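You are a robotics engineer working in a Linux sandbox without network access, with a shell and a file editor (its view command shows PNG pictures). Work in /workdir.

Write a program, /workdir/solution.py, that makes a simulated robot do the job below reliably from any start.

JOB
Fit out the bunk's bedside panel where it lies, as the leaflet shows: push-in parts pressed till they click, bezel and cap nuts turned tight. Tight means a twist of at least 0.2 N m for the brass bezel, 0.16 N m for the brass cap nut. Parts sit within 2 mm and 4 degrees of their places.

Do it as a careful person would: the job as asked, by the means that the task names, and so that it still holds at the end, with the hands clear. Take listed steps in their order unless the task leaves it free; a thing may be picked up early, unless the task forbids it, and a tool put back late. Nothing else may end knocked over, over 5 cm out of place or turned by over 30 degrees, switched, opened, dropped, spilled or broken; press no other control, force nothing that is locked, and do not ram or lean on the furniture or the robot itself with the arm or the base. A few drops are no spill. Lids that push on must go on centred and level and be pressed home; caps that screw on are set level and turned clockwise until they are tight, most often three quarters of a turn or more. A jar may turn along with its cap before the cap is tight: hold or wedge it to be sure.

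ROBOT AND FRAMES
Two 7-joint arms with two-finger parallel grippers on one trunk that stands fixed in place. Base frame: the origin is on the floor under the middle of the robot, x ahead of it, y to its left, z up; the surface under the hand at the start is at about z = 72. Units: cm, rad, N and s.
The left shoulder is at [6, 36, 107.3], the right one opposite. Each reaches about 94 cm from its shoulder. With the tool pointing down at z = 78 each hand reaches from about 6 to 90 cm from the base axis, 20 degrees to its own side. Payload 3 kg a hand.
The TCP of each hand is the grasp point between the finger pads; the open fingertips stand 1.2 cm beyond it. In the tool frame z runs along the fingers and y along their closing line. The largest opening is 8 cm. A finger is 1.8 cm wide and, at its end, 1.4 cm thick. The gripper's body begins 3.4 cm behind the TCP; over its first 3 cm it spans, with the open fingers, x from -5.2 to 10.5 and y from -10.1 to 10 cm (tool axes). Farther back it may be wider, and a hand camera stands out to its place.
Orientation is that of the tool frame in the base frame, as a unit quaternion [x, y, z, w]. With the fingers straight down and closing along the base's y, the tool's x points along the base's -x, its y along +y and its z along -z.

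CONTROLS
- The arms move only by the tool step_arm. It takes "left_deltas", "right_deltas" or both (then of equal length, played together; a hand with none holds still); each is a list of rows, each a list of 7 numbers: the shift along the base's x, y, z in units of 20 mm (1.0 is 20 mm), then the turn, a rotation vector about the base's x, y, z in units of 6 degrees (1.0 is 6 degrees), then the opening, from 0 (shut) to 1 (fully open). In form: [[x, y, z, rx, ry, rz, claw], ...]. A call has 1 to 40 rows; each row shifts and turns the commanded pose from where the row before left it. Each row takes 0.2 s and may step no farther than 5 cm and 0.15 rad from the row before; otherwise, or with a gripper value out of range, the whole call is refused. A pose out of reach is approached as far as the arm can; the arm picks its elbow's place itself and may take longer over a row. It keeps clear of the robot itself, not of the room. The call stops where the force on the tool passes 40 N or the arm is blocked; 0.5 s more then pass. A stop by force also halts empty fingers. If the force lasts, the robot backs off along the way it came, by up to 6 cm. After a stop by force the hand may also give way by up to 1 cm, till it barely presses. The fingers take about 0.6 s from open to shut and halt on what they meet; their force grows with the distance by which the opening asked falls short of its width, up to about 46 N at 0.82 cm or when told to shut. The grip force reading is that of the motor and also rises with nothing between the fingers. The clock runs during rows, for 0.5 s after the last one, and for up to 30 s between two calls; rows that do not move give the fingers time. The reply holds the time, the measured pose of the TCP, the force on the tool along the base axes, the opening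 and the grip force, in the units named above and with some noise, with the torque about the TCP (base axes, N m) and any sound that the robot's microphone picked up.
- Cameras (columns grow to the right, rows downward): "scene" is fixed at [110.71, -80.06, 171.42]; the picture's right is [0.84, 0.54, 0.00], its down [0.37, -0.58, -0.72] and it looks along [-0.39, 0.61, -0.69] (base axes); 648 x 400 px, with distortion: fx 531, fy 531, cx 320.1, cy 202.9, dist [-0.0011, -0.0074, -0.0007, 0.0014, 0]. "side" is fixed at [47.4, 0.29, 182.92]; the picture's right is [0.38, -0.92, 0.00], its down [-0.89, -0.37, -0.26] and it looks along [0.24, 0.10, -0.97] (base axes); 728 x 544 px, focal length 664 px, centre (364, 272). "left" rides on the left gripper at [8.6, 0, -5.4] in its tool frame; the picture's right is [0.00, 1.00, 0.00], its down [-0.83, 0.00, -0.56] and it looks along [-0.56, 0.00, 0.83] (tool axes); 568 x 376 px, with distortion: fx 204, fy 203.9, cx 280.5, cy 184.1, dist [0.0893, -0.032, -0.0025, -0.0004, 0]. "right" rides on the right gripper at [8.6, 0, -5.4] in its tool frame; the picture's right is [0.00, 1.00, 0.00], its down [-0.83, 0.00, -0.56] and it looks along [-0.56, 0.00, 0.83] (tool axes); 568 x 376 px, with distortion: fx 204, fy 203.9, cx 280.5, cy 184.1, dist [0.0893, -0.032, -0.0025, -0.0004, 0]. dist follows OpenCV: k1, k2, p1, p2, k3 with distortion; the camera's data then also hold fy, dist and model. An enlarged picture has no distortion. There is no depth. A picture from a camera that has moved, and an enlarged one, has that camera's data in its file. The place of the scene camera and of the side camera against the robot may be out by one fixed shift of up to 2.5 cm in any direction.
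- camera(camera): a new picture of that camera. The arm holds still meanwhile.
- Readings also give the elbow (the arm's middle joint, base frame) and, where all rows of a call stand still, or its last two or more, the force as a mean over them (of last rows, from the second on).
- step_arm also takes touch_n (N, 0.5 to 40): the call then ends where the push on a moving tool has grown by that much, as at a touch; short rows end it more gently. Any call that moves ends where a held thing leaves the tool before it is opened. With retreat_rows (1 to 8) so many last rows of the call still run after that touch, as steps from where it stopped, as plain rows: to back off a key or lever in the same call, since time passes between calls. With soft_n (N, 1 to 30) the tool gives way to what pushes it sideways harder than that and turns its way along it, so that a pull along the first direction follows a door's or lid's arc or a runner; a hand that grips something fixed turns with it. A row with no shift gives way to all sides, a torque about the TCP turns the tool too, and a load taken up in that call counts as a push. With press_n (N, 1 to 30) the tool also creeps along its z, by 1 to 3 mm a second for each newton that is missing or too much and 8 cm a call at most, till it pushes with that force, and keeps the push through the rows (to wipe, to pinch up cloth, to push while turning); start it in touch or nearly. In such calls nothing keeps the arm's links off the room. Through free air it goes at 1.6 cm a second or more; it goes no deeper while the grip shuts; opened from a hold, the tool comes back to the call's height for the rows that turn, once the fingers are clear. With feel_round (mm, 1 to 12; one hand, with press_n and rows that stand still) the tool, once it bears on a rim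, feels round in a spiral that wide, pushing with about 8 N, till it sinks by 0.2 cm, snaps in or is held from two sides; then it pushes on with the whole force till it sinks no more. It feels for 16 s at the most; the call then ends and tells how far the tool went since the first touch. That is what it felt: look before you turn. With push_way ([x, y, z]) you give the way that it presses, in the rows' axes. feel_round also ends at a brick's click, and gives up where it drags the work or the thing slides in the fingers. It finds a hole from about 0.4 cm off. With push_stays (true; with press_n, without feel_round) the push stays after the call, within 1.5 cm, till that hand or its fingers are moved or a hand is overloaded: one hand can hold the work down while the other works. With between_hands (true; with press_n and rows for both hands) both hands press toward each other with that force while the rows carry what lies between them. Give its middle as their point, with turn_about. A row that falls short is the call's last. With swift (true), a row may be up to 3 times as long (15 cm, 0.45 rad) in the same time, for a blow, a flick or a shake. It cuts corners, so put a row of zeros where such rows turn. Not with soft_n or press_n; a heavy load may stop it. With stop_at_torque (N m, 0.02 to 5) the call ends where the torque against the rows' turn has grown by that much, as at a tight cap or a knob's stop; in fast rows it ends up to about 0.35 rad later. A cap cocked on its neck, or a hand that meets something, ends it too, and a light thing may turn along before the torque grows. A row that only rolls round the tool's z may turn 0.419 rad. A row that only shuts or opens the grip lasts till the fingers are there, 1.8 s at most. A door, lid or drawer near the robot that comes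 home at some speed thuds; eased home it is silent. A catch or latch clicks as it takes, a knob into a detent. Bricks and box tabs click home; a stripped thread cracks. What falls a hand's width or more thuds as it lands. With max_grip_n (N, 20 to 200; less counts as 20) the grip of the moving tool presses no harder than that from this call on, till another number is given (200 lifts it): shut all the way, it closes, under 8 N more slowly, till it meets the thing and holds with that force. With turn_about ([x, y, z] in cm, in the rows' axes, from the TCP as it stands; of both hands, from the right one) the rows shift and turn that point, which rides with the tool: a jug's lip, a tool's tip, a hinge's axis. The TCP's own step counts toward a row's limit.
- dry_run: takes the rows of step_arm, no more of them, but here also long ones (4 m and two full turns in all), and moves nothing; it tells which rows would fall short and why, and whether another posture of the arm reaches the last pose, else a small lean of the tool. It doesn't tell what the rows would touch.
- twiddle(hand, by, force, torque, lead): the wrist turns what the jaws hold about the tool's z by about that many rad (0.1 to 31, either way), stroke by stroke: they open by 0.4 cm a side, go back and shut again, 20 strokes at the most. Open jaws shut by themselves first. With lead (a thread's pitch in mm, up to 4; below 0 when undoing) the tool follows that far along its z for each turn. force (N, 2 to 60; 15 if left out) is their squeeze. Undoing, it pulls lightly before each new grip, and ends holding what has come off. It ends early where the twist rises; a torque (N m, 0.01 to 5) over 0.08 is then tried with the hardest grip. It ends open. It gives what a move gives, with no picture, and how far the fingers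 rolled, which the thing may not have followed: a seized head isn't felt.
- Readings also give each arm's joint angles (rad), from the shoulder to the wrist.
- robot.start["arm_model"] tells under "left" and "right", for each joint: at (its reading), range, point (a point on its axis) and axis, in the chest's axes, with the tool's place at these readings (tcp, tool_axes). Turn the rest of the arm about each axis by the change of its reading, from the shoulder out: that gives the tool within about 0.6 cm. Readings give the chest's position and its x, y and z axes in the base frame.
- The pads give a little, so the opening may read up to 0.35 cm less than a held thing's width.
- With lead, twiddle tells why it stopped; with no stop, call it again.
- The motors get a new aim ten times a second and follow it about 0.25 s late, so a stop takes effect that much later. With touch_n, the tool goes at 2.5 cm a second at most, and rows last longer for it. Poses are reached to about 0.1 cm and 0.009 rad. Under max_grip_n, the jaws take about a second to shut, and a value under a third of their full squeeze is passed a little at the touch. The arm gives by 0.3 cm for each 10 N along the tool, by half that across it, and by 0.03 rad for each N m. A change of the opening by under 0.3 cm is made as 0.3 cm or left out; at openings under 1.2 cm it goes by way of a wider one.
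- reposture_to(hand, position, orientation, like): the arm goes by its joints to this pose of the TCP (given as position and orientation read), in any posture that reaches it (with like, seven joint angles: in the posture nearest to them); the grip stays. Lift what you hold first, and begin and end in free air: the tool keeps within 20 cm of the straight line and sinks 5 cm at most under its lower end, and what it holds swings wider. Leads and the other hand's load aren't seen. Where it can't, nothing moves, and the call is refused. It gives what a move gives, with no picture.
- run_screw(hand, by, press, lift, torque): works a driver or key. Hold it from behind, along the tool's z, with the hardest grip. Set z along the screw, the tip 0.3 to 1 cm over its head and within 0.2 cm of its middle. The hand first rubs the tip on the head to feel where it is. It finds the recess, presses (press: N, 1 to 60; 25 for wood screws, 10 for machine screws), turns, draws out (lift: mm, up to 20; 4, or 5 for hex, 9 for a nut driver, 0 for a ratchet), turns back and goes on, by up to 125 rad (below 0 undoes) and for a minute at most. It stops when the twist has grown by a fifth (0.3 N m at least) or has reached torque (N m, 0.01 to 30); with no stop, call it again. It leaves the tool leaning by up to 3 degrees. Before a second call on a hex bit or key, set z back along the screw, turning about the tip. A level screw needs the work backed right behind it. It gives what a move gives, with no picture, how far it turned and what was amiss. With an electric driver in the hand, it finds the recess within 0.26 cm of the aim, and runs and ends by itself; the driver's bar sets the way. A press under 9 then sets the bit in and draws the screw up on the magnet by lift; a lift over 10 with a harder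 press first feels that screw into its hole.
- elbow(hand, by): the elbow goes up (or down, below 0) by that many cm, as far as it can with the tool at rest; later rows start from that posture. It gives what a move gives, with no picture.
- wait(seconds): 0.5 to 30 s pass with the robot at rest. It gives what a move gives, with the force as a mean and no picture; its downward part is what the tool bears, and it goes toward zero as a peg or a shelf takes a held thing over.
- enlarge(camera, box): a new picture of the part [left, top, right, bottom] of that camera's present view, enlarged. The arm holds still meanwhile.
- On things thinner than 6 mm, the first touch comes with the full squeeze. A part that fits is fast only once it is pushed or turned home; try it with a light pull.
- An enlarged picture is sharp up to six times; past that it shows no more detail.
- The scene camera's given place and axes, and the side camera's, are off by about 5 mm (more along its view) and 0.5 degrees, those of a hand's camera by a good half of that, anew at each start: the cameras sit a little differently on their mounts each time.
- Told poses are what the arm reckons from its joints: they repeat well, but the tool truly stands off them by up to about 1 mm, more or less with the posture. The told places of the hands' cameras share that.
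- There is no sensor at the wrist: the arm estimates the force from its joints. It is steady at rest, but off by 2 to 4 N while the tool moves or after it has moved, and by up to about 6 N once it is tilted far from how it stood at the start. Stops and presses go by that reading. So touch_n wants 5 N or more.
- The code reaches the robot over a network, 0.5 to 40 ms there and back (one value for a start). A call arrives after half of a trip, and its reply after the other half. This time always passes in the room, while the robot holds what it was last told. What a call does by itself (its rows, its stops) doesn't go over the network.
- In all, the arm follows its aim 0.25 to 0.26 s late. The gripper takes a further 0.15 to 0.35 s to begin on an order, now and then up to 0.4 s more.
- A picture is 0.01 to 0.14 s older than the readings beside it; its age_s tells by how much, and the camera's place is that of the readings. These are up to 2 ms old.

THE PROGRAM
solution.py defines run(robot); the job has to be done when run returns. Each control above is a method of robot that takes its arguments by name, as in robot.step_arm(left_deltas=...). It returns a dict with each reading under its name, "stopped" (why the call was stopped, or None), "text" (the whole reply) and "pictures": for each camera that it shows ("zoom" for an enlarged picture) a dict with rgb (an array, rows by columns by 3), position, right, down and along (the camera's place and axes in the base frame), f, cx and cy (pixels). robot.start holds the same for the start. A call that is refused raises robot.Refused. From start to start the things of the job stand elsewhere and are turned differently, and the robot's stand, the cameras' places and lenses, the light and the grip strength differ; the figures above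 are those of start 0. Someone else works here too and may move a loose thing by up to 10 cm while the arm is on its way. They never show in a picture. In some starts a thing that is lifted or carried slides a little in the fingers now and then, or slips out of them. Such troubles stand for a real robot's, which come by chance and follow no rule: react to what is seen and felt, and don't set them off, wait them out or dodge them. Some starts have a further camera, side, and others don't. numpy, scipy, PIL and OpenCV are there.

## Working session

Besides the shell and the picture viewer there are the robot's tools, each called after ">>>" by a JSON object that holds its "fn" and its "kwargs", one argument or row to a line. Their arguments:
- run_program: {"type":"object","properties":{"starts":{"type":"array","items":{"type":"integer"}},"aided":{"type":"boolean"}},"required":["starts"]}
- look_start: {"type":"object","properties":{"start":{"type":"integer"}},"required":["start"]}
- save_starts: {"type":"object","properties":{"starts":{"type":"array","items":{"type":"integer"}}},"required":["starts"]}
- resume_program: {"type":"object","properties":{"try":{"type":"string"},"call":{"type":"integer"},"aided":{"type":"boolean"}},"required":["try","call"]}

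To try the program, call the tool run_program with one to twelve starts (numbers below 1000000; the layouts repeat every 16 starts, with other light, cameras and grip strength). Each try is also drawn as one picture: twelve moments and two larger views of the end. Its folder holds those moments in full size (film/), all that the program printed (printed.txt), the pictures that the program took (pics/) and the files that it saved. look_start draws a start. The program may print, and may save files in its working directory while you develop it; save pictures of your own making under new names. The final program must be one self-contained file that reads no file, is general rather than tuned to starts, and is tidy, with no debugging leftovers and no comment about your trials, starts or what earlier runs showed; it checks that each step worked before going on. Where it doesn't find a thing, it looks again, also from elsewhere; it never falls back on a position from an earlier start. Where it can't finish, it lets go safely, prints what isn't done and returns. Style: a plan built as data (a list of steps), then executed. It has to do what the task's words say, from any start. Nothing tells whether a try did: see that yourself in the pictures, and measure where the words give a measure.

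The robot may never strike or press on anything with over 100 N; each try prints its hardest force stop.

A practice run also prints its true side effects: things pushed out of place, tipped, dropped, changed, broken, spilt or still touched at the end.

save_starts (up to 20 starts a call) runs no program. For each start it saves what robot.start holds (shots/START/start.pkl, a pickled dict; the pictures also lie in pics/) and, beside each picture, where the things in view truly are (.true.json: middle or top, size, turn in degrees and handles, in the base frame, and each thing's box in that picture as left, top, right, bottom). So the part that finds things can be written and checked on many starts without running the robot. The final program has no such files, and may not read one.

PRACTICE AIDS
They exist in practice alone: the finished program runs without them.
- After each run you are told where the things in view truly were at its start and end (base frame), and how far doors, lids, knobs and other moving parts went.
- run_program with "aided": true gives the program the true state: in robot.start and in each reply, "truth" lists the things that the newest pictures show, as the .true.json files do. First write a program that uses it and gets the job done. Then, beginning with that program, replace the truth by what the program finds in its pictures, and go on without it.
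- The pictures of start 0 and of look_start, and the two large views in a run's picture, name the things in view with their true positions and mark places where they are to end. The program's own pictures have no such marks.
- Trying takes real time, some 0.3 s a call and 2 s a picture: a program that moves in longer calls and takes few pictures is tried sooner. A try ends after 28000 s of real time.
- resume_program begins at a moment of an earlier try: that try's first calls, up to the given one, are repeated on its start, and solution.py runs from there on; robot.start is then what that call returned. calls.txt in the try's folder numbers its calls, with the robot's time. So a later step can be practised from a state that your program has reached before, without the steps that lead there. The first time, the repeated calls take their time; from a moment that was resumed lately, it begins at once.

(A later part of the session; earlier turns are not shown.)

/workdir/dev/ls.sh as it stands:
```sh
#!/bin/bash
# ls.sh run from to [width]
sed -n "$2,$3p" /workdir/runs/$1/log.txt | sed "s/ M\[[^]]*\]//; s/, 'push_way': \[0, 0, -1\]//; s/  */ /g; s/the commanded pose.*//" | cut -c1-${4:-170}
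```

```bash
cd /workdir; cat src/h_hands.py; dev/ls.sh 044_start129 936 1040 190
```

```text
# ---------------------------------------------------- taking up and carrying

CARRYING_GRIP, FULL_GRIP = 20, 200


class Hands(Bench):
    """Takes parts up, brings them over their places and lets them go."""

    def sight(self, arm, part, shift, degrees, least):
        """Corrects the pose of a lying part from close by, and makes sure that it lies the way it was thought to."""
        view = arm.zoom(apply(part.pose, part.shape.corners), 2 * shift + 0.4)
        others = self.world.bodies([part])
        fit = settle_lying([view], part, others, shift, degrees)
        if fit.length < 150:
            return True
        part.pose = fit.move @ part.pose
        if fit.quality < (0.3 if part.examined else least) or Scan(view, self.world, [part]).shows(part) is False:
            raise Trouble(f"the {part.name} is not where it was")
        if part.kind.mistakes:
            poses = part.pose @ part.kind.mistakes
            fits = [settle_lying([view], part.at(T), others, 0.06, 0.5) for T in poses]
            part.doubts += np.array([other.evidence - fit.evidence for other in fits]) / view.scale(part.middle)
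            if part.doubts.max() > 1.0:
                likelier = part.doubts.argmax()
                part.pose, part.doubts = fits[likelier].move @ poses[likelier], 0.0
                return False
        return True

    def approach(self, move):
        """Brings the hand close over a part; gives the tool's pose to go to, or None if the part lies another way."""
        arm, part = move.arm, move.part
        self.travel(arm, Heights(self.world).clear_above(arm, part.pose @ move.grasp, 7), OPEN)
        if not self.sight(arm, part, 0.25, 3.0, 0.55):
            return None
        tool = part.pose @ move.grasp
        above = min(depth_below(part, tool, move.gap), 4.5)
        self.reach(arm, raised(tool, arm.pose[2, 3] - tool[2, 3]), move.gap)
        self.reach(arm, raised(tool, above + 0.7))
        if not self.sight(arm, part, 0.08, 1.0, 0.35):
            return None
        tool = part.pose @ move.grasp
        self.reach(arm, raised(tool, above + 0.3))
        return tool

    def drag(self, move):
        """Pulls a part along under the shut fingertips, and looks where it has got to."""
        arm, part = move.arm, move.part
        if (tool := self.approach(move)) is not None:
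            arm.go(raised(tool, -0.2), stride=0.3, touch_n=7)
            arm.stay(5, press_n=7, push_way=[0, 0, -1])
            goal = shifted(arm.pose, (move.goal - part.pose)[:3, 3] * [1, 1, 0])
            arm.go(goal, stride=0.3, press_n=7, push_way=[0, 0, -1])
            part.pose = move.goal
            self.look_again(arm, part)

    def look_again(self, arm, part):
        """Draws the empty hand up from a part whose pose is in doubt, and looks for it."""
        self.reach(arm, Heights(self.world).clear_above(arm, arm.pose, 8))
        arm.stay(2, OPEN)
        part.forget()
        self.take_stock(arm.wide())
        self.find([part])
        if not part.examined:
            self.examine(part, part.middle)

    def pick(self, move):
        """Takes a part up; gives False if it turns out to lie another way."""
        arm, part = move.arm, move.part
        if (tool := self.approach(move)) is None:
            return False
        part.failures.append(tool)
        arm.go(tool, stride=0.8, touch_n=10)
        if norm(arm.pose[:3, 3] - tool[:3, 3]) > 0.15:
            arm.go(tool, touch_n=10)
        off = apply(inv(tool), arm.pose[:3, 3])
        if norm(off) > 0.3:
            raise Trouble(f"the fingers met something beside the {part.name}")
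        arm.stay(4, 0.0, max_grip_n=CARRYING_GRIP)
        if not -0.5 < arm.opening - move.width < 0.3:
            raise Trouble(f"the {part.name} was not gripped")
        arm.held, arm.grip, part.former = part, shifted(inv(move.grasp), off * [-1, 0, -1]), part.pose
        if not move.entered or self.draw_out(arm, move):
            self.reach(arm, raised(arm.pose, 2.5))
        part.failures.pop()
        part.examined = False
        return True

    @staticmethod
    def draw_out(arm, move):
        """Takes the held part out of its hole again, with too light a pull to lift the panel; gives whether it came."""
        start = arm.pose
        if all(arm.go(raised(start, move.place.travel), stride=0.3, touch_n=7)["stopped"] for _ in range(2)):
            arm.go(start, stride=0.3, touch_n=10)
            return False
        return True

    def check_grip(self, arm, view):
        """Corrects the pose of the held part in the hand, in which it may have slid or swivelled."""
        part, others, pads = arm.held, self.world.bodies([arm.held]), arm.pose @ pose(0.5 * Z)

        def fitted(view, sigma, slide=np.eye(4)):
            first = pads @ slide @ inv(pads)
            fit = Fitter([view], [part.at(first @ part.pose)], others, pads, twist_spread(*sigma)).best()
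            return replace(fit, move=fit.move @ first)

        def likelier(usual, *unusual):
            """The usual fit, unless another one is clearly better and clearly different."""
            other = max(unusual, key=lambda fit: fit.evidence)
            change = inv(pads) @ other.move @ pads
            differs = norm(change[:3, 3]) > 0.04 * part.shape.radius or norm(rotvec(change[:3, :3])) > 0.045
            return other if differs and other.evidence > usual.evidence + 0.15 * usual.length else usual

        firm, loose = ((0.08, 0.04, 0.06), (0.4, 0.6, 0.4)), ((0.3, 0.04, 0.3), (0.5, 7, 0.5))
        fit = likelier(fitted(view, firm), fitted(view, loose))
        if fit.quality < 0.55:
            view = arm.zoom(apply(part.pose, part.shape.corners), SLIDE)
            fit = likelier(fitted(view, firm), *[fitted(view, loose, pose(z * Z, turn(Y, swivel)))
                                                 for z in (0, 0.8, 1.6) for swivel in (0, -15, 15, -30, 30)])
        if fit.quality < 0.3:
            raise Trouble(f"the {part.name} does not sit in the fingers as it should")
        part.pose = fit.move @ part.pose
        arm.grip = inv(arm.pose) @ part.pose

    def check_place(self, view, host, spot, doubt, since=np.eye(4)):
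        """The motion that takes a host, with the parts fitted to it, to where a view shows it near a spot."""
        world = self.world
        hosts = [host] + [part for part in world.parts if part.fitted and host is world.panel]
        sigma = twist_spread((doubt, doubt, 0.01), (0.02, 0.02, 0.3))
        seen = [body.at(since @ body.pose) for body in hosts]
        return Fitter([view], seen, world.bodies(hosts), pose(spot), sigma).best().move @ since

    def line_up(self, arm, move):
        """Brings the held part just over its hole, by pictures that show both; gives the tool's pose for its goal."""
        part, place, correction = arm.held, move.place, np.eye(4)
        self.travel(arm, raised(move.goal, place.travel + SLIDE) @ inv(arm.grip))
        for height, doubt in ((0.6, 0.15), (0.3, 0.06)):
            corners = [apply(T, part.shape.corners) for T in (part.pose, raised(move.goal, place.travel - 1))]
            view = arm.zoom(np.vstack(corners), 0.7)
            self.check_grip(arm, view)
            correction = self.check_place(view, place.host, move.goal[:3, 3], doubt, correction)
            self.reach(arm, raised(correction @ move.goal, place.travel + height) @ inv(arm.grip))
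        return correction @ move.goal @ inv(arm.grip)

    def let_go(self, arm, part, gap):
        """Opens the fingers and draws them off straight up."""
        arm.held = None
        arm.stay(3, gap)
        self.reach(arm, raised(arm.pose, depth_below(part, arm.pose, gap) + 1.2))

    def put_down(self, arm, move):
        """Sets the held part on a level surface."""
        part = arm.held
        self.travel(arm, raised(move.goal, SLIDE) @ inv(arm.grip))
        if not move.rough:
            self.check_grip(arm, arm.zoom(apply(part.pose, part.shape.corners), 0.9))
        tool = move.goal @ inv(arm.grip)
        (room,), _ = Heights(self.world, [part]).room(arm, tool[None], move.width, move.gap)
        if not move.rough and (room < -0.4 or np.isinf(arm.posture(tool).cost)):
            raise Trouble(f"the {part.name} cannot be put down there with this grip")
        self.reach(arm, raised(tool, SLIDE))
        for _ in range(2):
            if arm.pose[2, 3] > tool[2, 3] + 0.15:
                arm.go(raised(tool, -0.2), stride=0.4, touch_n=7)
        part.pose = shifted(move.goal, (part.middle - apply(move.goal, part.shape.middle)) * [1, 1, 0])
        arm.go(raised(arm.pose, 0.15))
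        arm.grip = inv(arm.pose) @ part.pose
        self.let_go(arm, part, move.gap)


def depth_below(part, tool, gap):
    """How far the fingertips reach down past the top of a part."""
    return max(apply(part.pose, part.shape.hull)[:, 2].max() - finger_points(tool[None], 0, gap)[0, :, 2].min(), 0)
MOVE ledge board l g[2.5 0. 3.5] w1.00 | [83.45 45.83 75.86] y89.7 t0.0 r-0.0 -> SEAT [63.21 23.94 78.61] y-90.1 t-0.0 r0.0 cost 5.2
 #572 1194s l step25 -> [83.41 45.91 82.8 ] y89.8 t0.1 r0.2 w8.00 F[ 0.2 -0.7 0.6] 
 #573 v142 l zoom1.5 
 fit ['ledge board'] views[142] shift[-0.09 0.16 -0. ] turn[-0.03 -0.01 0.12] q0.93 len723 
 #574 1196s l step2 -> [83.49 45.93 82.82] y89.7 t0.2 r-0.5 w2.02 F[ 0.6 -0.7 0.6] 
 #575 1198s l step3 -> [83.36 46.02 79.31] y90.2 t-0.1 r0.2 w2.02 F[0.6 0.8 0.4] 
 #576 v143 l zoom1.4 
 fit ['ledge board'] views[143] shift[ 0.02 -0.01 0. ] turn[ 0.03 -0.01 0.09] q0.90 len756 
 #577 1199s l step2 -> [83.34 46.03 78.82] y89.6 t-0.1 r0.1 w2.02 F[-0.5 0.8 1.5] 
 #578 1201s l step5 {'touch_n': 10} -> [83.38 45.93 75.91] y90.2 t-0.1 r0.1 w2.02 F[ 0.2 -0.3 1.3] 
 #579 1203s l step4 {'max_grip_n': 20} -> [83.38 45.92 75.91] y90.2 t-0.1 r0.1 w1.00 F[ 0.2 -0.2 1.3] 
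 #580 1204s l step2 -> [83.36 45.95 78.38] y90.1 t-0.1 r-0.2 w0.93 F[-0.4 0.3 0.1] 
 #581 1205s l step2 -> [83.44 45.97 80.24] y90.1 t-0.1 r-0.2 w0.94 F[-0.7 1.5 -1.3] 
 #582 1211s l step25 -> [63.07 24.08 88.47] y-89.7 t0.1 r0.2 w0.93 F[-0.2 0.7 -2.1] 
 #583 1212s l step2 -> [63.24 23.98 86.38] y-90.2 t0.1 r-0.2 w0.93 F[-1. 1.1 -1. ] 
 #584 v144 l zoom1.2 
 fit ['ledge board'] views[144] shift[-0.01 0.01 0. ] turn[0.1 0.03 0.02] q0.19 len728 
 fit ['ledge board'] views[144] shift[ 0.46 -0.08 0.06] turn[-0.33 -2. -1.13] q0.38 len758 
 #585 v145 l zoom1.0 
 fit ['ledge board'] views[145] shift[-0.01 0.01 -0. ] turn[0.14 0.08 0.03] q0.25 len580 
 fit ['ledge board'] views[145] shift[ 0.45 -0.09 0.02] turn[-0.33 -2.22 -1.07] q0.44 len605 
 fit ['ledge board'] views[145] shift[-0.18 0.01 0.17] turn[ 0.11 -5.86 -0.12] q0.40 len513 
 fit ['ledge board'] views[145] shift[ 0.1 -0.02 0.2 ] turn[-0.11 -6.74 -0.6 ] q0.33 len613 
 fit ['ledge board'] views[145] shift[-0.17 -0.01 -0. ] turn[-0.01 0.59 -0.05] q0.41 len512 
 fit ['ledge board'] views[145] shift[-0.34 -0.03 0.08] turn[-0.3 -3.94 -0.48] q0.33 len608 
 fit ['ledge board'] views[145] shift[0.03 0.04 0.24] turn[ 0.27 -1.9 -0.01] q0.38 len513 
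 fit ['ledge board'] views[145] shift[-0.02 0.01 0.18] turn[ 0.07 -2.69 -0.16] q0.49 len480 
 fit ['ledge board'] views[145] shift[ 0.01 -0.04 0.11] turn[-0.22 -0.58 -0.33] q0.36 len565 
 fit ['ledge board'] views[145] shift[0.01 0. 0.03] turn[ 0.11 5.82 -0.21] q0.43 len503 
 fit ['ledge board'] views[145] shift[-0.16 -0.02 0.01] turn[-0.13 -2.69 -0.36] q0.34 len514 
 fit ['ledge board'] views[145] shift[ 0.13 -0.05 0.42] turn[-0.08 0.22 -0.37] q0.54 len494 
 fit ['ledge board'] views[145] shift[0.02 0.01 0.17] turn[ 0.08 2.66 -0.28] q0.58 len446 
 fit ['ledge board'] views[145] shift[-0.06 -0. -0.1 ] turn[ 0.04 0.36 -0.04] q0.35 len515 
 fit ['ledge board'] views[145] shift[0.11 0.02 0.11] turn[0.02 4.08 0.03] q0.49 len456 
 fit ['ledge board'] views[145] shift[ 0.09 -0.03 -0.08] turn[-0.22 4.04 -0.54] q0.32 len534 
SLID ledge board [0.2 0. 1.78] [ 0.04 -12.34 -0.29]
 fit ['panel', 'mounting frame'] views[144] shift[-0.14 -0.01 0. ] turn[ 0. -0. -0.2] q0.85 len2634 
 #586 1216s l step3 -> [63.09 23.37 86. ] y-90.6 t-12.1 r-0.1 w0.93 F[ 0.8 1.6 -1.7] 
 #587 v146 l zoom1.2 
 fit ['ledge board'] views[146] shift[-0. 0.02 0.02] turn[ 0.04 -0.07 -0.12] q0.53 len555 
 fit ['ledge board'] views[146] shift[-0.33 0.02 0.1 ] turn[ 0.03 -0.84 -0.06] q0.66 len514 
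 #588 v147 l zoom1.0 
 fit ['ledge board'] views[147] shift[-0.01 0.02 0.01] turn[ 0.02 -0.06 -0.06] q0.60 len440 
 fit ['ledge board'] views[147] shift[-0.08 0.02 0.2 ] turn[ 0.03 -0.13 -0.07] q0.65 len425 
 fit ['ledge board'] views[147] shift[-0.19 0.03 -0.04] turn[ 0.13 6.19 -0.24] q0.63 len416 
 fit ['ledge board'] views[147] shift[ 0.02 -0.07 0.12] turn[-0.1 4.54 -0.9 ] q0.48 len562 
 fit ['ledge board'] views[147] shift[ 0.19 0.03 -0. ] turn[-0.03 6.92 0.07] q0.55 len389 
 fit ['ledge board'] views[147] shift[-0.18 -0.06 0.08] turn[-0.18 -6.66 -0.63] q0.35 len555 
 fit ['ledge board'] views[147] shift[ 0.29 -0. 0.14] turn[-0.02 6.49 0.17] q0.76 len472 
 fit ['ledge board'] views[147] shift[ 0.04 0.03 -0.05] turn[-0.13 7.01 0.19] q0.58 len412 
 fit ['ledge board'] views[147] shift[ 0.14 -0. 0.33] turn[ 0. -3.42 0.08] q0.68 len506 
 fit ['ledge board'] views[147] shift[ 0.13 0.03 -0.02] turn[ 0.09 6.33 -0.16] q0.49 len384 
 fit ['ledge board'] views[147] shift[ 0.02 -0.03 0.12] turn[-0.1 -8.69 -0.76] q0.43 len519 
 fit ['ledge board'] views[147] shift[ 0.14 0.01 -0.25] turn[-0.05 8.09 0.19] q0.77 len509 
 fit ['ledge board'] views[147] shift[0.07 0. 0.02] turn[-0.13 10.53 0.27] q0.57 len453 
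 fit ['ledge board'] views[147] shift[ 0.02 0.01 -0.09] turn[-0.03 -1.93 0.07] q0.70 len506 
 fit ['ledge board'] views[147] shift[ 0.03 0.01 -0.01] turn[ 0.2 2.88 -0.27] q0.44 len372 
 fit ['ledge board'] views[147] shift[0.03 0.01 0.12] turn[-0.13 -8.13 -0.47] q0.45 len506 
SLID ledge board [0.29 0.01 1.34] [-0.05 8.09 0.19]
 fit ['panel', 'mounting frame'] views[146] shift[ 0.05 -0.03 0.01] turn[-0. -0. -0.03] q0.80 len2831 
 #589 1219s l step2 -> [63.08 23.05 86.96] y-90.6 t-4.5 r0.4 w0.93 F[-0.3 1.2 -3.2] 
 #590 1222s l step15 {'touch_n': 8} -> [63.15 22.95 83.03] y-90.6 t-4.3 r0.1 w0.92 F[-0.3 0.9 0.2] stopped in row 12 (left hand): TOUCH; 
 entered [-8.8 4.93 1.36] tilt0.1 room True home [63.11 22.99 81.68] y-90.4 t-4.3 r-0.0
 #591 1223s l step2 {'max_grip_n': 200} -> [63.04 23.02 83.01] y-90.6 t-4.4 r-0.0 w0.87 F[ 0.2 0.5 -0.1] 
 #592 1226s l step10 {'press_n': 8, 'soft_n': 3} -> [63.13 23.03 83. ] y-90.6 t-4.3 r0.1 w0.87 F[-0.7 1.6 7.6] 
 #593 1228s l step10 {'press_n': 8, 'soft_n': 3} -> [63.13 23.03 83. ] y-90.6 t-4.3 r0.1 w0.87 F[-0.6 1.6 7.5] 
 #594 1231s l step10 {'press_n': 12, 'soft_n': 3} -> [63.18 23.05 83. ] y-90.6 t-4.3 r0.1 w0.87 F[-2. 2.1 11.6] 
 #595 1232s l step6 {'press_n': 3, 'soft_n': 3} -> [63.17 23.05 83. ] y-90.6 t-4.3 r0.2 w0.87 F[0.5 1.3 3.2] 
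 let go at [-8.76 5.03 1.33] tilt0.2
 #596 1234s l step3 -> [63.07 23.02 82.86] y-90.6 t-4.3 r-0.3 w1.96 F[ 0.6 0.4 -0.2] 
 #597 1235s l step2 -> [63.03 23.09 84.01] y-90.6 t-4.3 r-0.3 w1.96 F[ 0. 0.1 -1.4] 
 #598 1236s l step2 -> [63.03 23. 86.07] y-90.6 t-4.3 r-0.3 w1.96 F[ 0.7 0.7 -1.7] 
 #599 1238s l step2 -> [63.03 23. 86.07] y-90.6 t-4.3 r-0.3 w7.98 F[ 0.6 0.8 -1.8] 
 #600 1241s l step15 -> [66.17 21.5 84.84] y0.3 t11.9 r0.2 w7.98 F[-1.1 0.9 -0.7] 
 #601 v148 l zoom1.1 
 fit ['panel', 'mounting frame'] views[148] shift[-0.07 0.05 0. ] turn[ 0. -0. -0.18] q0.78 len4113 
 fit ['ledge board'] views[148] shift[0.02 0.01 0.23] turn[-0.44 0.27 0.39] q0.11 len1236 
 fit ['ledge board'] views[148] shift[ 0.09 -0.01 0.96] turn[-6.79 2.71 -0.12] q0.39 len1489 
 seated False [-8.66 5.02 2.29] tilt7.2 []
PRESS ledge board
 #602 1243s l step2 -> [66.18 21.47 86.12] y0.2 t11.9 r0.2 w7.98 F[ 0.5 0.4 -0.9] 
 #603 1246s l step15 -> [63.19 21.53 86.08] y-90.8 t0.0 r-0.2 w0.00 F[ 0.6 -0.7 -1.5] 
 #604 1247s l step2 -> [63.16 21.44 84.5 ] y-90.3 t-0.0 r0.2 w0.00 F[ 0. 1.1 -0.2] 
 #605 1250s l step10 {'touch_n': 8} -> [63.3 21.44 81.17] y-90.3 t-0.0 r0.2 w0.00 F[-1.2 -0.9 0.6] 
 #606 1252s l step10 {'press_n': 12, 'soft_n': 6} -> [63.36 21.46 79.96] y-90.3 t0.2 r0.3 w0.00 F[-3.8 1.3 11.2] 
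 #607 1254s l step6 {'press_n': 3, 'soft_n': 3} -> [63.24 21.46 80.01] y-90.4 t-0.0 r0.2 w0.00 F[-1.8 0.2 2.5] 
 #608 1255s l step3 -> [63.23 21.43 85.16] y-90.4 t0.0 r-0.3 w0.00 F[-0.6 0.7 -2.2] 
 #609 1256s l step2 -> [63.2 21.43 87.16] y-90.4 t0.0 r-0.3 w0.00 F[-0.3 1.1 -0.4] 
 #610 1258s l step2 -> [63.19 21.43 87.15] y-90.4 t0.0 r-0.3 w8.00 F[-0.4 1.1 -0.3] 
 #611 1261s l step15 -> [66.47 21.77 85.9 ] y0.2 t11.9 r0.1 w8.00 F[-1.5 -0.7 0.7] 
 #612 v149 l zoom1.1 
 fit ['panel', 'mounting frame'] views[149] shift[-0.08 0.01 0. ] turn[-0. -0. -0.12] q0.78 len4225 
 fit ['ledge board'] views[149] shift[0.01 0.02 0.21] turn[ 0.03 -0.14 0.34] q0.10 len1185 
 fit ['ledge board'] views[149] shift[-0.01 -0.04 0.01] turn[-8.01 -2.35 -4.01] q0.45 len1421 
 seated False [-8.67 4.99 2.29] tilt14.7 []
 #613 1264s l step8 -> [63.34 22.07 92.77] y-14.1 t-15.0 r-0.1 w8.00 F[ 0.2 0.8 -0.7] 
 #614 v150 l zoom1.6 
 #615 1267s l step14 -> [63.32 22.09 92.78] y-93.4 t-9.8 r-0.0 w8.00 F[ 1.3 0.4 -1. ] 
 #616 v151 l zoom1.5 
 #617 1273s l step24 -> [63.33 22.1 92.72] y56.4 t-10.1 r0.1 w8.00 F[-0.9 0.2 -0.2] 
 #618 v152 l zoom1.5 
FORGET ledge board [63.32 22.07 79.82]
LOCATE ledge board views[150, 151, 152] spot[63.32 22.07 79.82] -> [65.01 21.13 78.12] up[0.28 0.96 0.02] x-96 z174 score33.9 cover0.07 q0.69 9.0s
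FITTED False
SEARCH ledge board
```

```bash
cd /workdir/dev; cat show.py; python show.py 044_start129 2 143 144 146 148 150 152; cat ../src/b_parts.py | grep -n -iA12 "board"| head -70
```

```text
"""python show.py run cols n n n ... : saved views with the believed world drawn in"""
from lib import *
ims=[]
for a in sys.argv[3:]:
    run,n=(a.split(':') if ':' in a else (sys.argv[1],a)); raw=n.endswith('r'); n=int(n.rstrip('r'))
    v,w=load_view(run,n); ims.append(overlay(v,[] if raw else w.bodies()))
sheet(ims,'/tmp/a.png',int(sys.argv[2]))
31:              "ledge board": placed(4.5, 0, 0.4, -90)}
32-BLOCK = Shape(box(5, 9, 0, 1.8), *bore(0.64, 0.4, 1.8, (0, 2.4)), *bore(0.64, 0.4, 1.8, (0, -2.4)))
33-LEAFLET = Shape(Piece(False, (14.1, 0), 0, 26.5, (14.1, 21.25), (0.05, 21.25)), spacing=1)
34-
35-
36-@dataclass(eq=False)
37-class Kind:
38-    """What a part looks like, how it can lie and how it can be held."""
39-    shape: Shape
40-    colour: str
41-    ups: list           # the directions of its own that can point up when it lies; the usual one first
42-    pinches: list       # (closing line, points for the TCP), with the widest opening where that is limited
43-    round: bool = False
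--
138:    "ledge board": Kind(
139-        Shape(box(19.3, 1.0, 0, 5.0), spacing=0.25), "wood", [Z, Y, X],
140-        [(Y, grid([-7, -2.5, 0, 2.5, 7], [0], [2.5, 3.5, 4.3])), (Z, grid([-7, 0, 7], [-1.15, -0.9, 0.9, 1.15], [2.5]))],
141-        alike=HALF_TURN),
142-    "book bar": Kind(
143-        Shape(box(22.4, 1.8, 0, 1.0), *bore(0.34, 0, 1, (10, 0)), *bore(0.34, 0, 1, (-10, 0))),
144-        "brown", [Z, Y],
145-        [(Y, grid([-9, -7, -5, -3, 0, 3, 5, 7, 9], [0], [-0.4, 0.5, 1.4, 1.6])),
146-         (Z, grid([-3, 0, 3], [-0.7, 0, 0.7], [0.5]))],
147-        alike=HALF_TURN),
148-}
```

View /tmp/a.png

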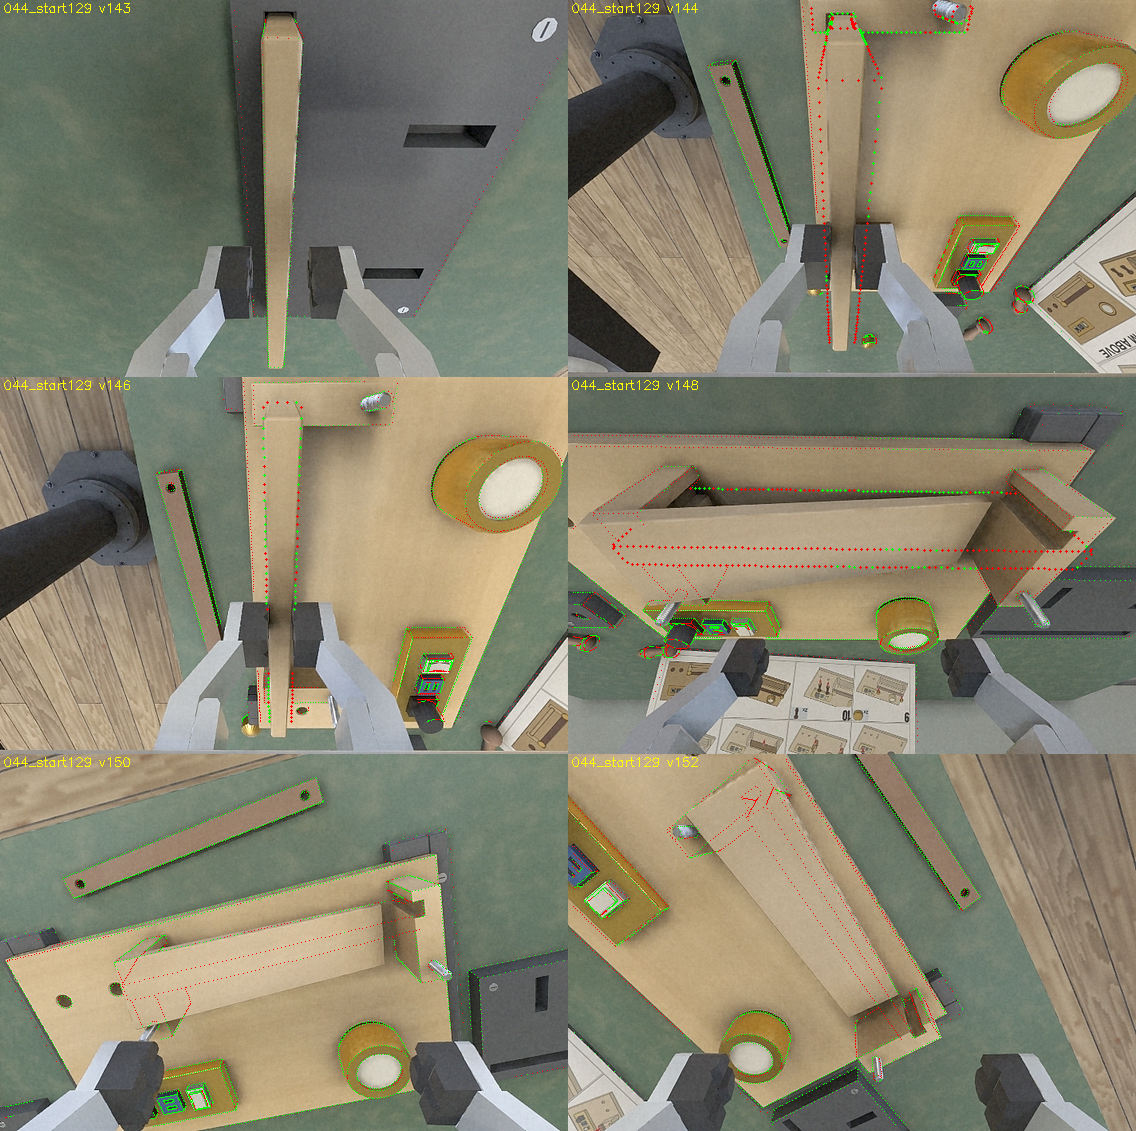

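```bash
cd /workdir; cat src/c_vision.py
```

```text
# ------------------------------------------------------------------ seeing

MOUNT = pose((8.6, 0, -5.4), np.array([Y, unit([-0.8276, 0, -0.5614]), unit([-0.5614, 0, 0.8276])]).T)
FINGER = [(Shape(box(1.9, 1.55, -0.7, 1.25)), pose((0, 0.72, 0))),
          (Shape(box(2.2, 1.15, -1.4, 1.2)), pose((0, 1.65, -1.55), turn(X, 29))),
          (Shape(box(2.4, 2.0, -3.6, -2.2)), pose((0, 1.95, 0)))]
PALM = Shape(box(4.6, 20.4, -10.5, -3.3))

# Log of red to green, of blue to green and of green, against the table's: the mean, then the spread.
HUES = {"table": ((0.0, 0.0, -0.1), (0.04, 0.035, 0.5)), "black": ((0.15, 0.12, -0.8), (0.05, 0.05, 0.5)),
        "white": ((0.16, 0.08, 0.5), (0.05, 0.05, 0.35)), "wood": ((0.3, -0.14, 0.3), (0.05, 0.05, 0.4)),
        "brown": ((0.37, -0.03, -0.15), (0.06, 0.05, 0.35)), "brass": ((0.33, -0.65, 0.0), (0.1, 0.25, 0.6)),
        "orange": ((0.8, -0.45, -0.3), (0.2, 0.25, 0.6)), "blue": ((-0.15, 0.5, -0.4), (0.13, 0.16, 0.6))}
# How far a hue in the picture speaks for a thing of a colour; hues that are not named speak against it.
SHOWS = {"black": {"black": 1, "white": -0.3}, "white": {"white": 1, "black": 0.2},
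         "metal": {"white": 1, "brass": 1, "wood": 0.5, "black": 0.2, "table": -0.1},
         "wood": {"wood": 1, "brown": 0.3, "brass": 0}, "brown": {"brown": 1, "wood": -0.2, "black": -0.3},
         "brass": {"brass": 1, "wood": 0.3, "white": 0}, "orange": {"orange": 1, "brown": 0},
         "blue": {"blue": 1, "black": 0}, "table": {"table": 1},
         "rack": {"black": 1, "wood": 0.3, "brown": 0.3, "white": 0, "brass": 0},
         "panel": {"wood": 1, "white": 0, "brown": 0, "brass": 0},
         "paper": {"white": 1, "wood": 0.5, "black": 0.5, "brown": 0.3, "brass": 0.3}}
SPEAKS = {colour: np.array([hues.get(hue, -1) for hue in HUES], np.float32) for colour, hues in SHOWS.items()}


def camera_pose(picture):
    axes = np.array([picture["right"], picture["down"], picture["along"]]).T
    return pose(picture["position"], Rotation.from_matrix(axes).as_matrix())


def sample(image, uv):
    uv = uv.astype(np.float32)
    return cv2.remap(image, uv[..., 0], uv[..., 1], cv2.INTER_LINEAR, borderMode=cv2.BORDER_REPLICATE)


class View:
    """A picture of a hand's camera, with the place of the hand and of its fingers."""

    def __init__(self, picture, arm):
        self.arm, self.rgb, self.focal = arm, picture["rgb"], picture["f"]
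        self.centre = np.array([picture["cx"] - 0.5, picture["cy"]])
        self.size = np.array(self.rgb.shape[1::-1])
        self.tool = shifted(camera_pose(picture) @ inv(MOUNT), arm.told_offset)
        sides = [self.tool @ pose(R=turn(Z, a)) @ pose(arm.opening / 2 * Y) for a in (0, 180)]
        self.hand = [Body("hand", shape, "hand", side @ T) for side in sides for shape, T in FINGER]
        self.hand.append(Body("hand", PALM, "hand", self.tool))

    @property
    def camera(self):
        return self.tool @ self.arm.mount

    @property
    def eye(self):
        return self.camera[:3, 3]

    def pixel(self, P):
        """The pixels of points given in the camera's frame."""
        return P[..., :2] / np.maximum(P[..., 2:], 0.1) * self.focal + self.centre

    def project(self, P):
        return self.pixel(apply(inv(self.camera), P))

    def within(self, uv, margin=4):
        return ((uv > margin) & (uv < self.size - 1 - margin)).all(-1)

    def rays(self, uv):
        return unit(np.c_[(uv - self.centre) / self.focal, np.ones(len(uv))]) @ self.camera[:3, :3].T

    def on_level(self, uv, z):
        """Where the rays of pixels meet a height."""
        rays = self.rays(np.atleast_2d(uv))
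        return self.eye + rays * (z - self.eye[2]) / np.minimum(rays[:, 2:], -1e-3)

    def scale(self, P):
        """Pixels to the centimetre at a point."""
        return self.focal / max(apply(inv(self.camera), P)[2], 3.0)

    def sees(self, P, bodies):
        """Which points lie in the picture with nothing before them."""
        seen = self.within(self.project(P))
        rays, reach = unit(P - self.eye), norm(P - self.eye)
        for body in [*bodies, *self.hand]:
            if seen.any():
                seen[seen] = body.cast(self.eye, rays[seen]) > reach[seen] - 0.05
        return seen

    @cached_property
    def levels(self):
        """The picture at full, half, quarter and eighth size."""
        images = [self.rgb.astype(np.float32)]
        for _ in range(3):
            images.append(cv2.pyrDown(images[-1]))
        return [cv2.GaussianBlur(images[0], (0, 0), 1.0), *images[1:]]

    @cached_property
    def grain(self):
        """The steps in colour that noise and texture alone make, at each level."""
        return [0.5 + np.median(norm(image[1:] - image[:-1])) for image in self.levels]

    @cached_property
    def flows(self):
        """How clearly an edge runs at each pixel, as a vector of twice the angle of its normal."""
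        flows = []
        for image, grain in zip(self.levels, self.grain):
            gy, gx = np.gradient(image, axis=(0, 1))
            flow = np.dstack([(gx * gx - gy * gy).sum(2), (2 * gx * gy).sum(2)])
            flow /= (gx * gx + gy * gy).sum(2, keepdims=True) + (4 * grain) ** 2
            flows.append(cv2.GaussianBlur(flow, (0, 0), 0.7))
        return flows

    @cached_property
    def hues(self):
        """How likely each hue is at each pixel of the half-size picture."""
        r, g, b = np.moveaxis(np.log((self.levels[1] / self.arm.table_rgb + 0.07) / 1.07), 2, 0)
        features = np.dstack([r - g, b - g, g])
        odds = np.dstack([(1 + (((features - mean) / sigma) ** 2).sum(2) / 6) ** -4.5 / np.prod(sigma)
                          for mean, sigma in HUES.values()])
        return (odds / odds.sum(2, keepdims=True)).astype(np.float32)

    def seek(self, uv, normal, blur):
        """For points on edges: how far along its normal each finds an edge, and how clear that is."""
        level = int(np.clip(np.log2(blur / 2.5), 0, 3))
        size, steps = 2 ** level, np.arange(-2.5 * blur / 2 ** level - 1.5, 2.5 * blur / 2 ** level + 1.6, 0.5)
        line = uv[:, None] / size + steps[:, None] * normal[:, None]
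        tangent = normal[:, None, ::-1] * [1, -1]
        profile = sum(sample(self.levels[level], line + k * tangent) for k in (-2, -1, 0, 1, 2)) / 5
        slope = norm(profile[:, 2:] - profile[:, :-2])
        before, here, after, steps = slope[:, :-2], slope[:, 1:-1], slope[:, 2:], steps[2:-2]
        peaks = here * (here >= before) * (here > after)
        best = np.arange(len(uv)), np.argmax(np.sqrt(peaks) * np.exp(-0.5 * (steps * size / blur) ** 2), 1)
        bend = np.minimum(before[best] - 2 * here[best] + after[best], -1e-6)
        offset = size * (steps[best[1]] + np.clip(0.25 * (before[best] - after[best]) / bend, -0.5, 0.5))
        return offset, np.clip((peaks[best] / self.grain[level] - 1.0) / 2.5, 0, 1)


class Edges:
    """The edges of some bodies that a view should show, in the camera's frame."""

    def __init__(self, view, bodies, others):
        points, tangents = [], []
        for body in bodies:
            P, D = body.shape.outline(apply(inv(body.pose), view.eye))
            points.append(apply(body.pose, P))
            tangents.append(D @ body.pose[:3, :3].T * body.shape.spacing)
        P, D = np.vstack(points), np.vstack(tangents)
        seen = view.sees(P, [*bodies, *others])
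        self.view, self.points, self.ends = view, P[seen], P[seen] + 0.01 * D[seen]

    def project(self, to_camera):
        """Pixels, normals and lengths in the picture."""
        uv = self.view.pixel(apply(to_camera, self.points))
        step = self.view.pixel(apply(to_camera, self.ends)) - uv
        return uv, unit(step[..., ::-1] * [-1, 1]), 100 * norm(step)


@dataclass
class Fit:
    """How bodies have to move to lie on the edges in some pictures, and how well they then do."""
    move: np.ndarray
    twist: np.ndarray
    length: float       # pixels of edge that should show
    found: float        # pixels of edge that do
    doubt: np.ndarray   # what is left of the spread of the twist

    @property
    def quality(self):
        return self.found / (self.length + 20)

    @property
    def evidence(self):
        return self.found - 0.35 * self.length


def twist_spread(shift, degrees):
    return np.r_[np.broadcast_to(shift, 3), np.radians(np.broadcast_to(degrees, 3))] + 1e-6


class Fitter:
    """Moves bodies together, by a twist in a given frame, until their edges lie on those of the pictures.

    With twelve spreads instead of six, the camera's mount is fitted as well.
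    """

    def __init__(self, views, bodies, others, frame, sigma):
        self.views, self.bodies, self.others, self.frame, self.sigma = views, bodies, others, frame, sigma
        self.scale = max(view.scale(frame[:3, 3]) for view in views)
        self.lever = min(max(body.shape.radius for body in bodies), 12.0)

    def move(self, twist):
        return self.frame @ motion(twist[..., :6]) @ inv(self.frame)

    def to_camera(self, view, twist, since):
        camera = view.camera @ motion(twist[6:]) if len(self.sigma) > 6 else view.camera
        return inv(camera) @ self.move(twist) @ inv(self.move(since))

    def edges(self, twist):
        bodies = [body.at(self.move(twist) @ body.pose) for body in self.bodies]
        return [e for e in (Edges(view, bodies, self.others) for view in self.views) if len(e.points)]

    def unsure(self, sigma):
        """How many pixels edges may be off at such a spread."""
        return self.scale * np.hypot(sigma[:3].max(), 0.7 * self.lever * sigma[3:6].max())

    def settle(self, twist, blur):
        """Least squares on the nearest edges, looked for ever more narrowly."""
        blurs = np.r_[np.geomspace(np.clip(blur, 2, 30), 1.5, 7), 1.5, 1.5]
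        steps = 1e-4 * np.eye(len(twist))
        for i, blur in enumerate(blurs):
            if i % 3 == 0:
                since, edges = twist, self.edges(twist)
            normal, side, length, found = np.diag(self.sigma ** -2), -twist / self.sigma ** 2, 0, 0
            for edge in edges:
                uv, n, pixels = edge.project(self.to_camera(edge.view, twist, since))
                offset, clear = edge.view.seek(uv, n, blur)
                moved = np.array([self.to_camera(edge.view, twist + step, since) for step in steps])
                J = ((edge.view.pixel(apply(moved, edge.points)) - uv) * n).sum(2) / 1e-4
                weight = clear * np.minimum(pixels / (3 * blur), 1) / (1 + (offset / (0.7 * blur)) ** 2) ** 2
                weight *= 60 / (60 + weight.sum())  # errors along one edge are not independent
                normal = normal + J * weight @ J.T / blur ** 2
                side = side + J @ (weight * offset) / blur ** 2
                length += pixels.sum()
                found += (pixels * clear * np.exp(-0.5 * (offset / 1.3) ** 2)).sum()
            twist = twist + np.linalg.solve(normal, side)
        return Fit(self.move(twist), twist, length, found, np.sqrt(np.diag(np.linalg.inv(normal))))

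    def flow(self, edges, twists, blur):
        """How well the edges run along those of the pictures for each of many twists."""
        level, total = int(np.clip(np.log2(blur / 1.5), 0, 3)), 0
        for edge in edges:
            to_camera = inv(edge.view.camera)
            _, n, pixels = edge.project(to_camera)
            some = slice(None, None, len(n) // 200 + 1)
            uv = edge.view.pixel(apply(to_camera @ self.move(twists), edge.points[some]))
            wanted = np.c_[n[:, 0] ** 2 - n[:, 1] ** 2, 2 * n[:, 0] * n[:, 1]] * pixels[:, None]
            total = total + (sample(edge.view.flows[level], uv / 2 ** level) * wanted[some]).sum((1, 2))
        return total + np.zeros(len(twists))

    def guesses(self, count=3):
        """The most promising of many twists drawn from the spread."""
        random, edges = np.random.default_rng(0), self.edges(np.zeros(6))
        blur, sigma = self.unsure(self.sigma) / 3, self.sigma * 1.3
        twists = random.normal(size=(1500, 6)) * sigma
        scores, best = self.flow(edges, twists, blur), []
        for _ in range(count):
            twist = twists[np.argmax(scores)]
            scores[norm((twists - twist)[:, :3] / sigma[:3]) < 0.7] = -np.inf
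            for shrink in (3, 6):
                near = twist + random.normal(size=(250, 6)) * sigma / shrink
                twist = near[np.argmax(self.flow(edges, near, blur * 2 / shrink))]
            best.append(twist)
        return best

    def best(self):
        blur = self.unsure(self.sigma)
        fits = [self.settle(np.zeros(len(self.sigma)), blur)]
        if len(self.sigma) == 6 and blur > 3:
            fits += [self.settle(twist, blur / 4) for twist in self.guesses()]
        return max(fits, key=lambda fit: fit.evidence - 0.01 * fit.length * ((fit.twist / self.sigma) ** 2).sum() / 2)
```

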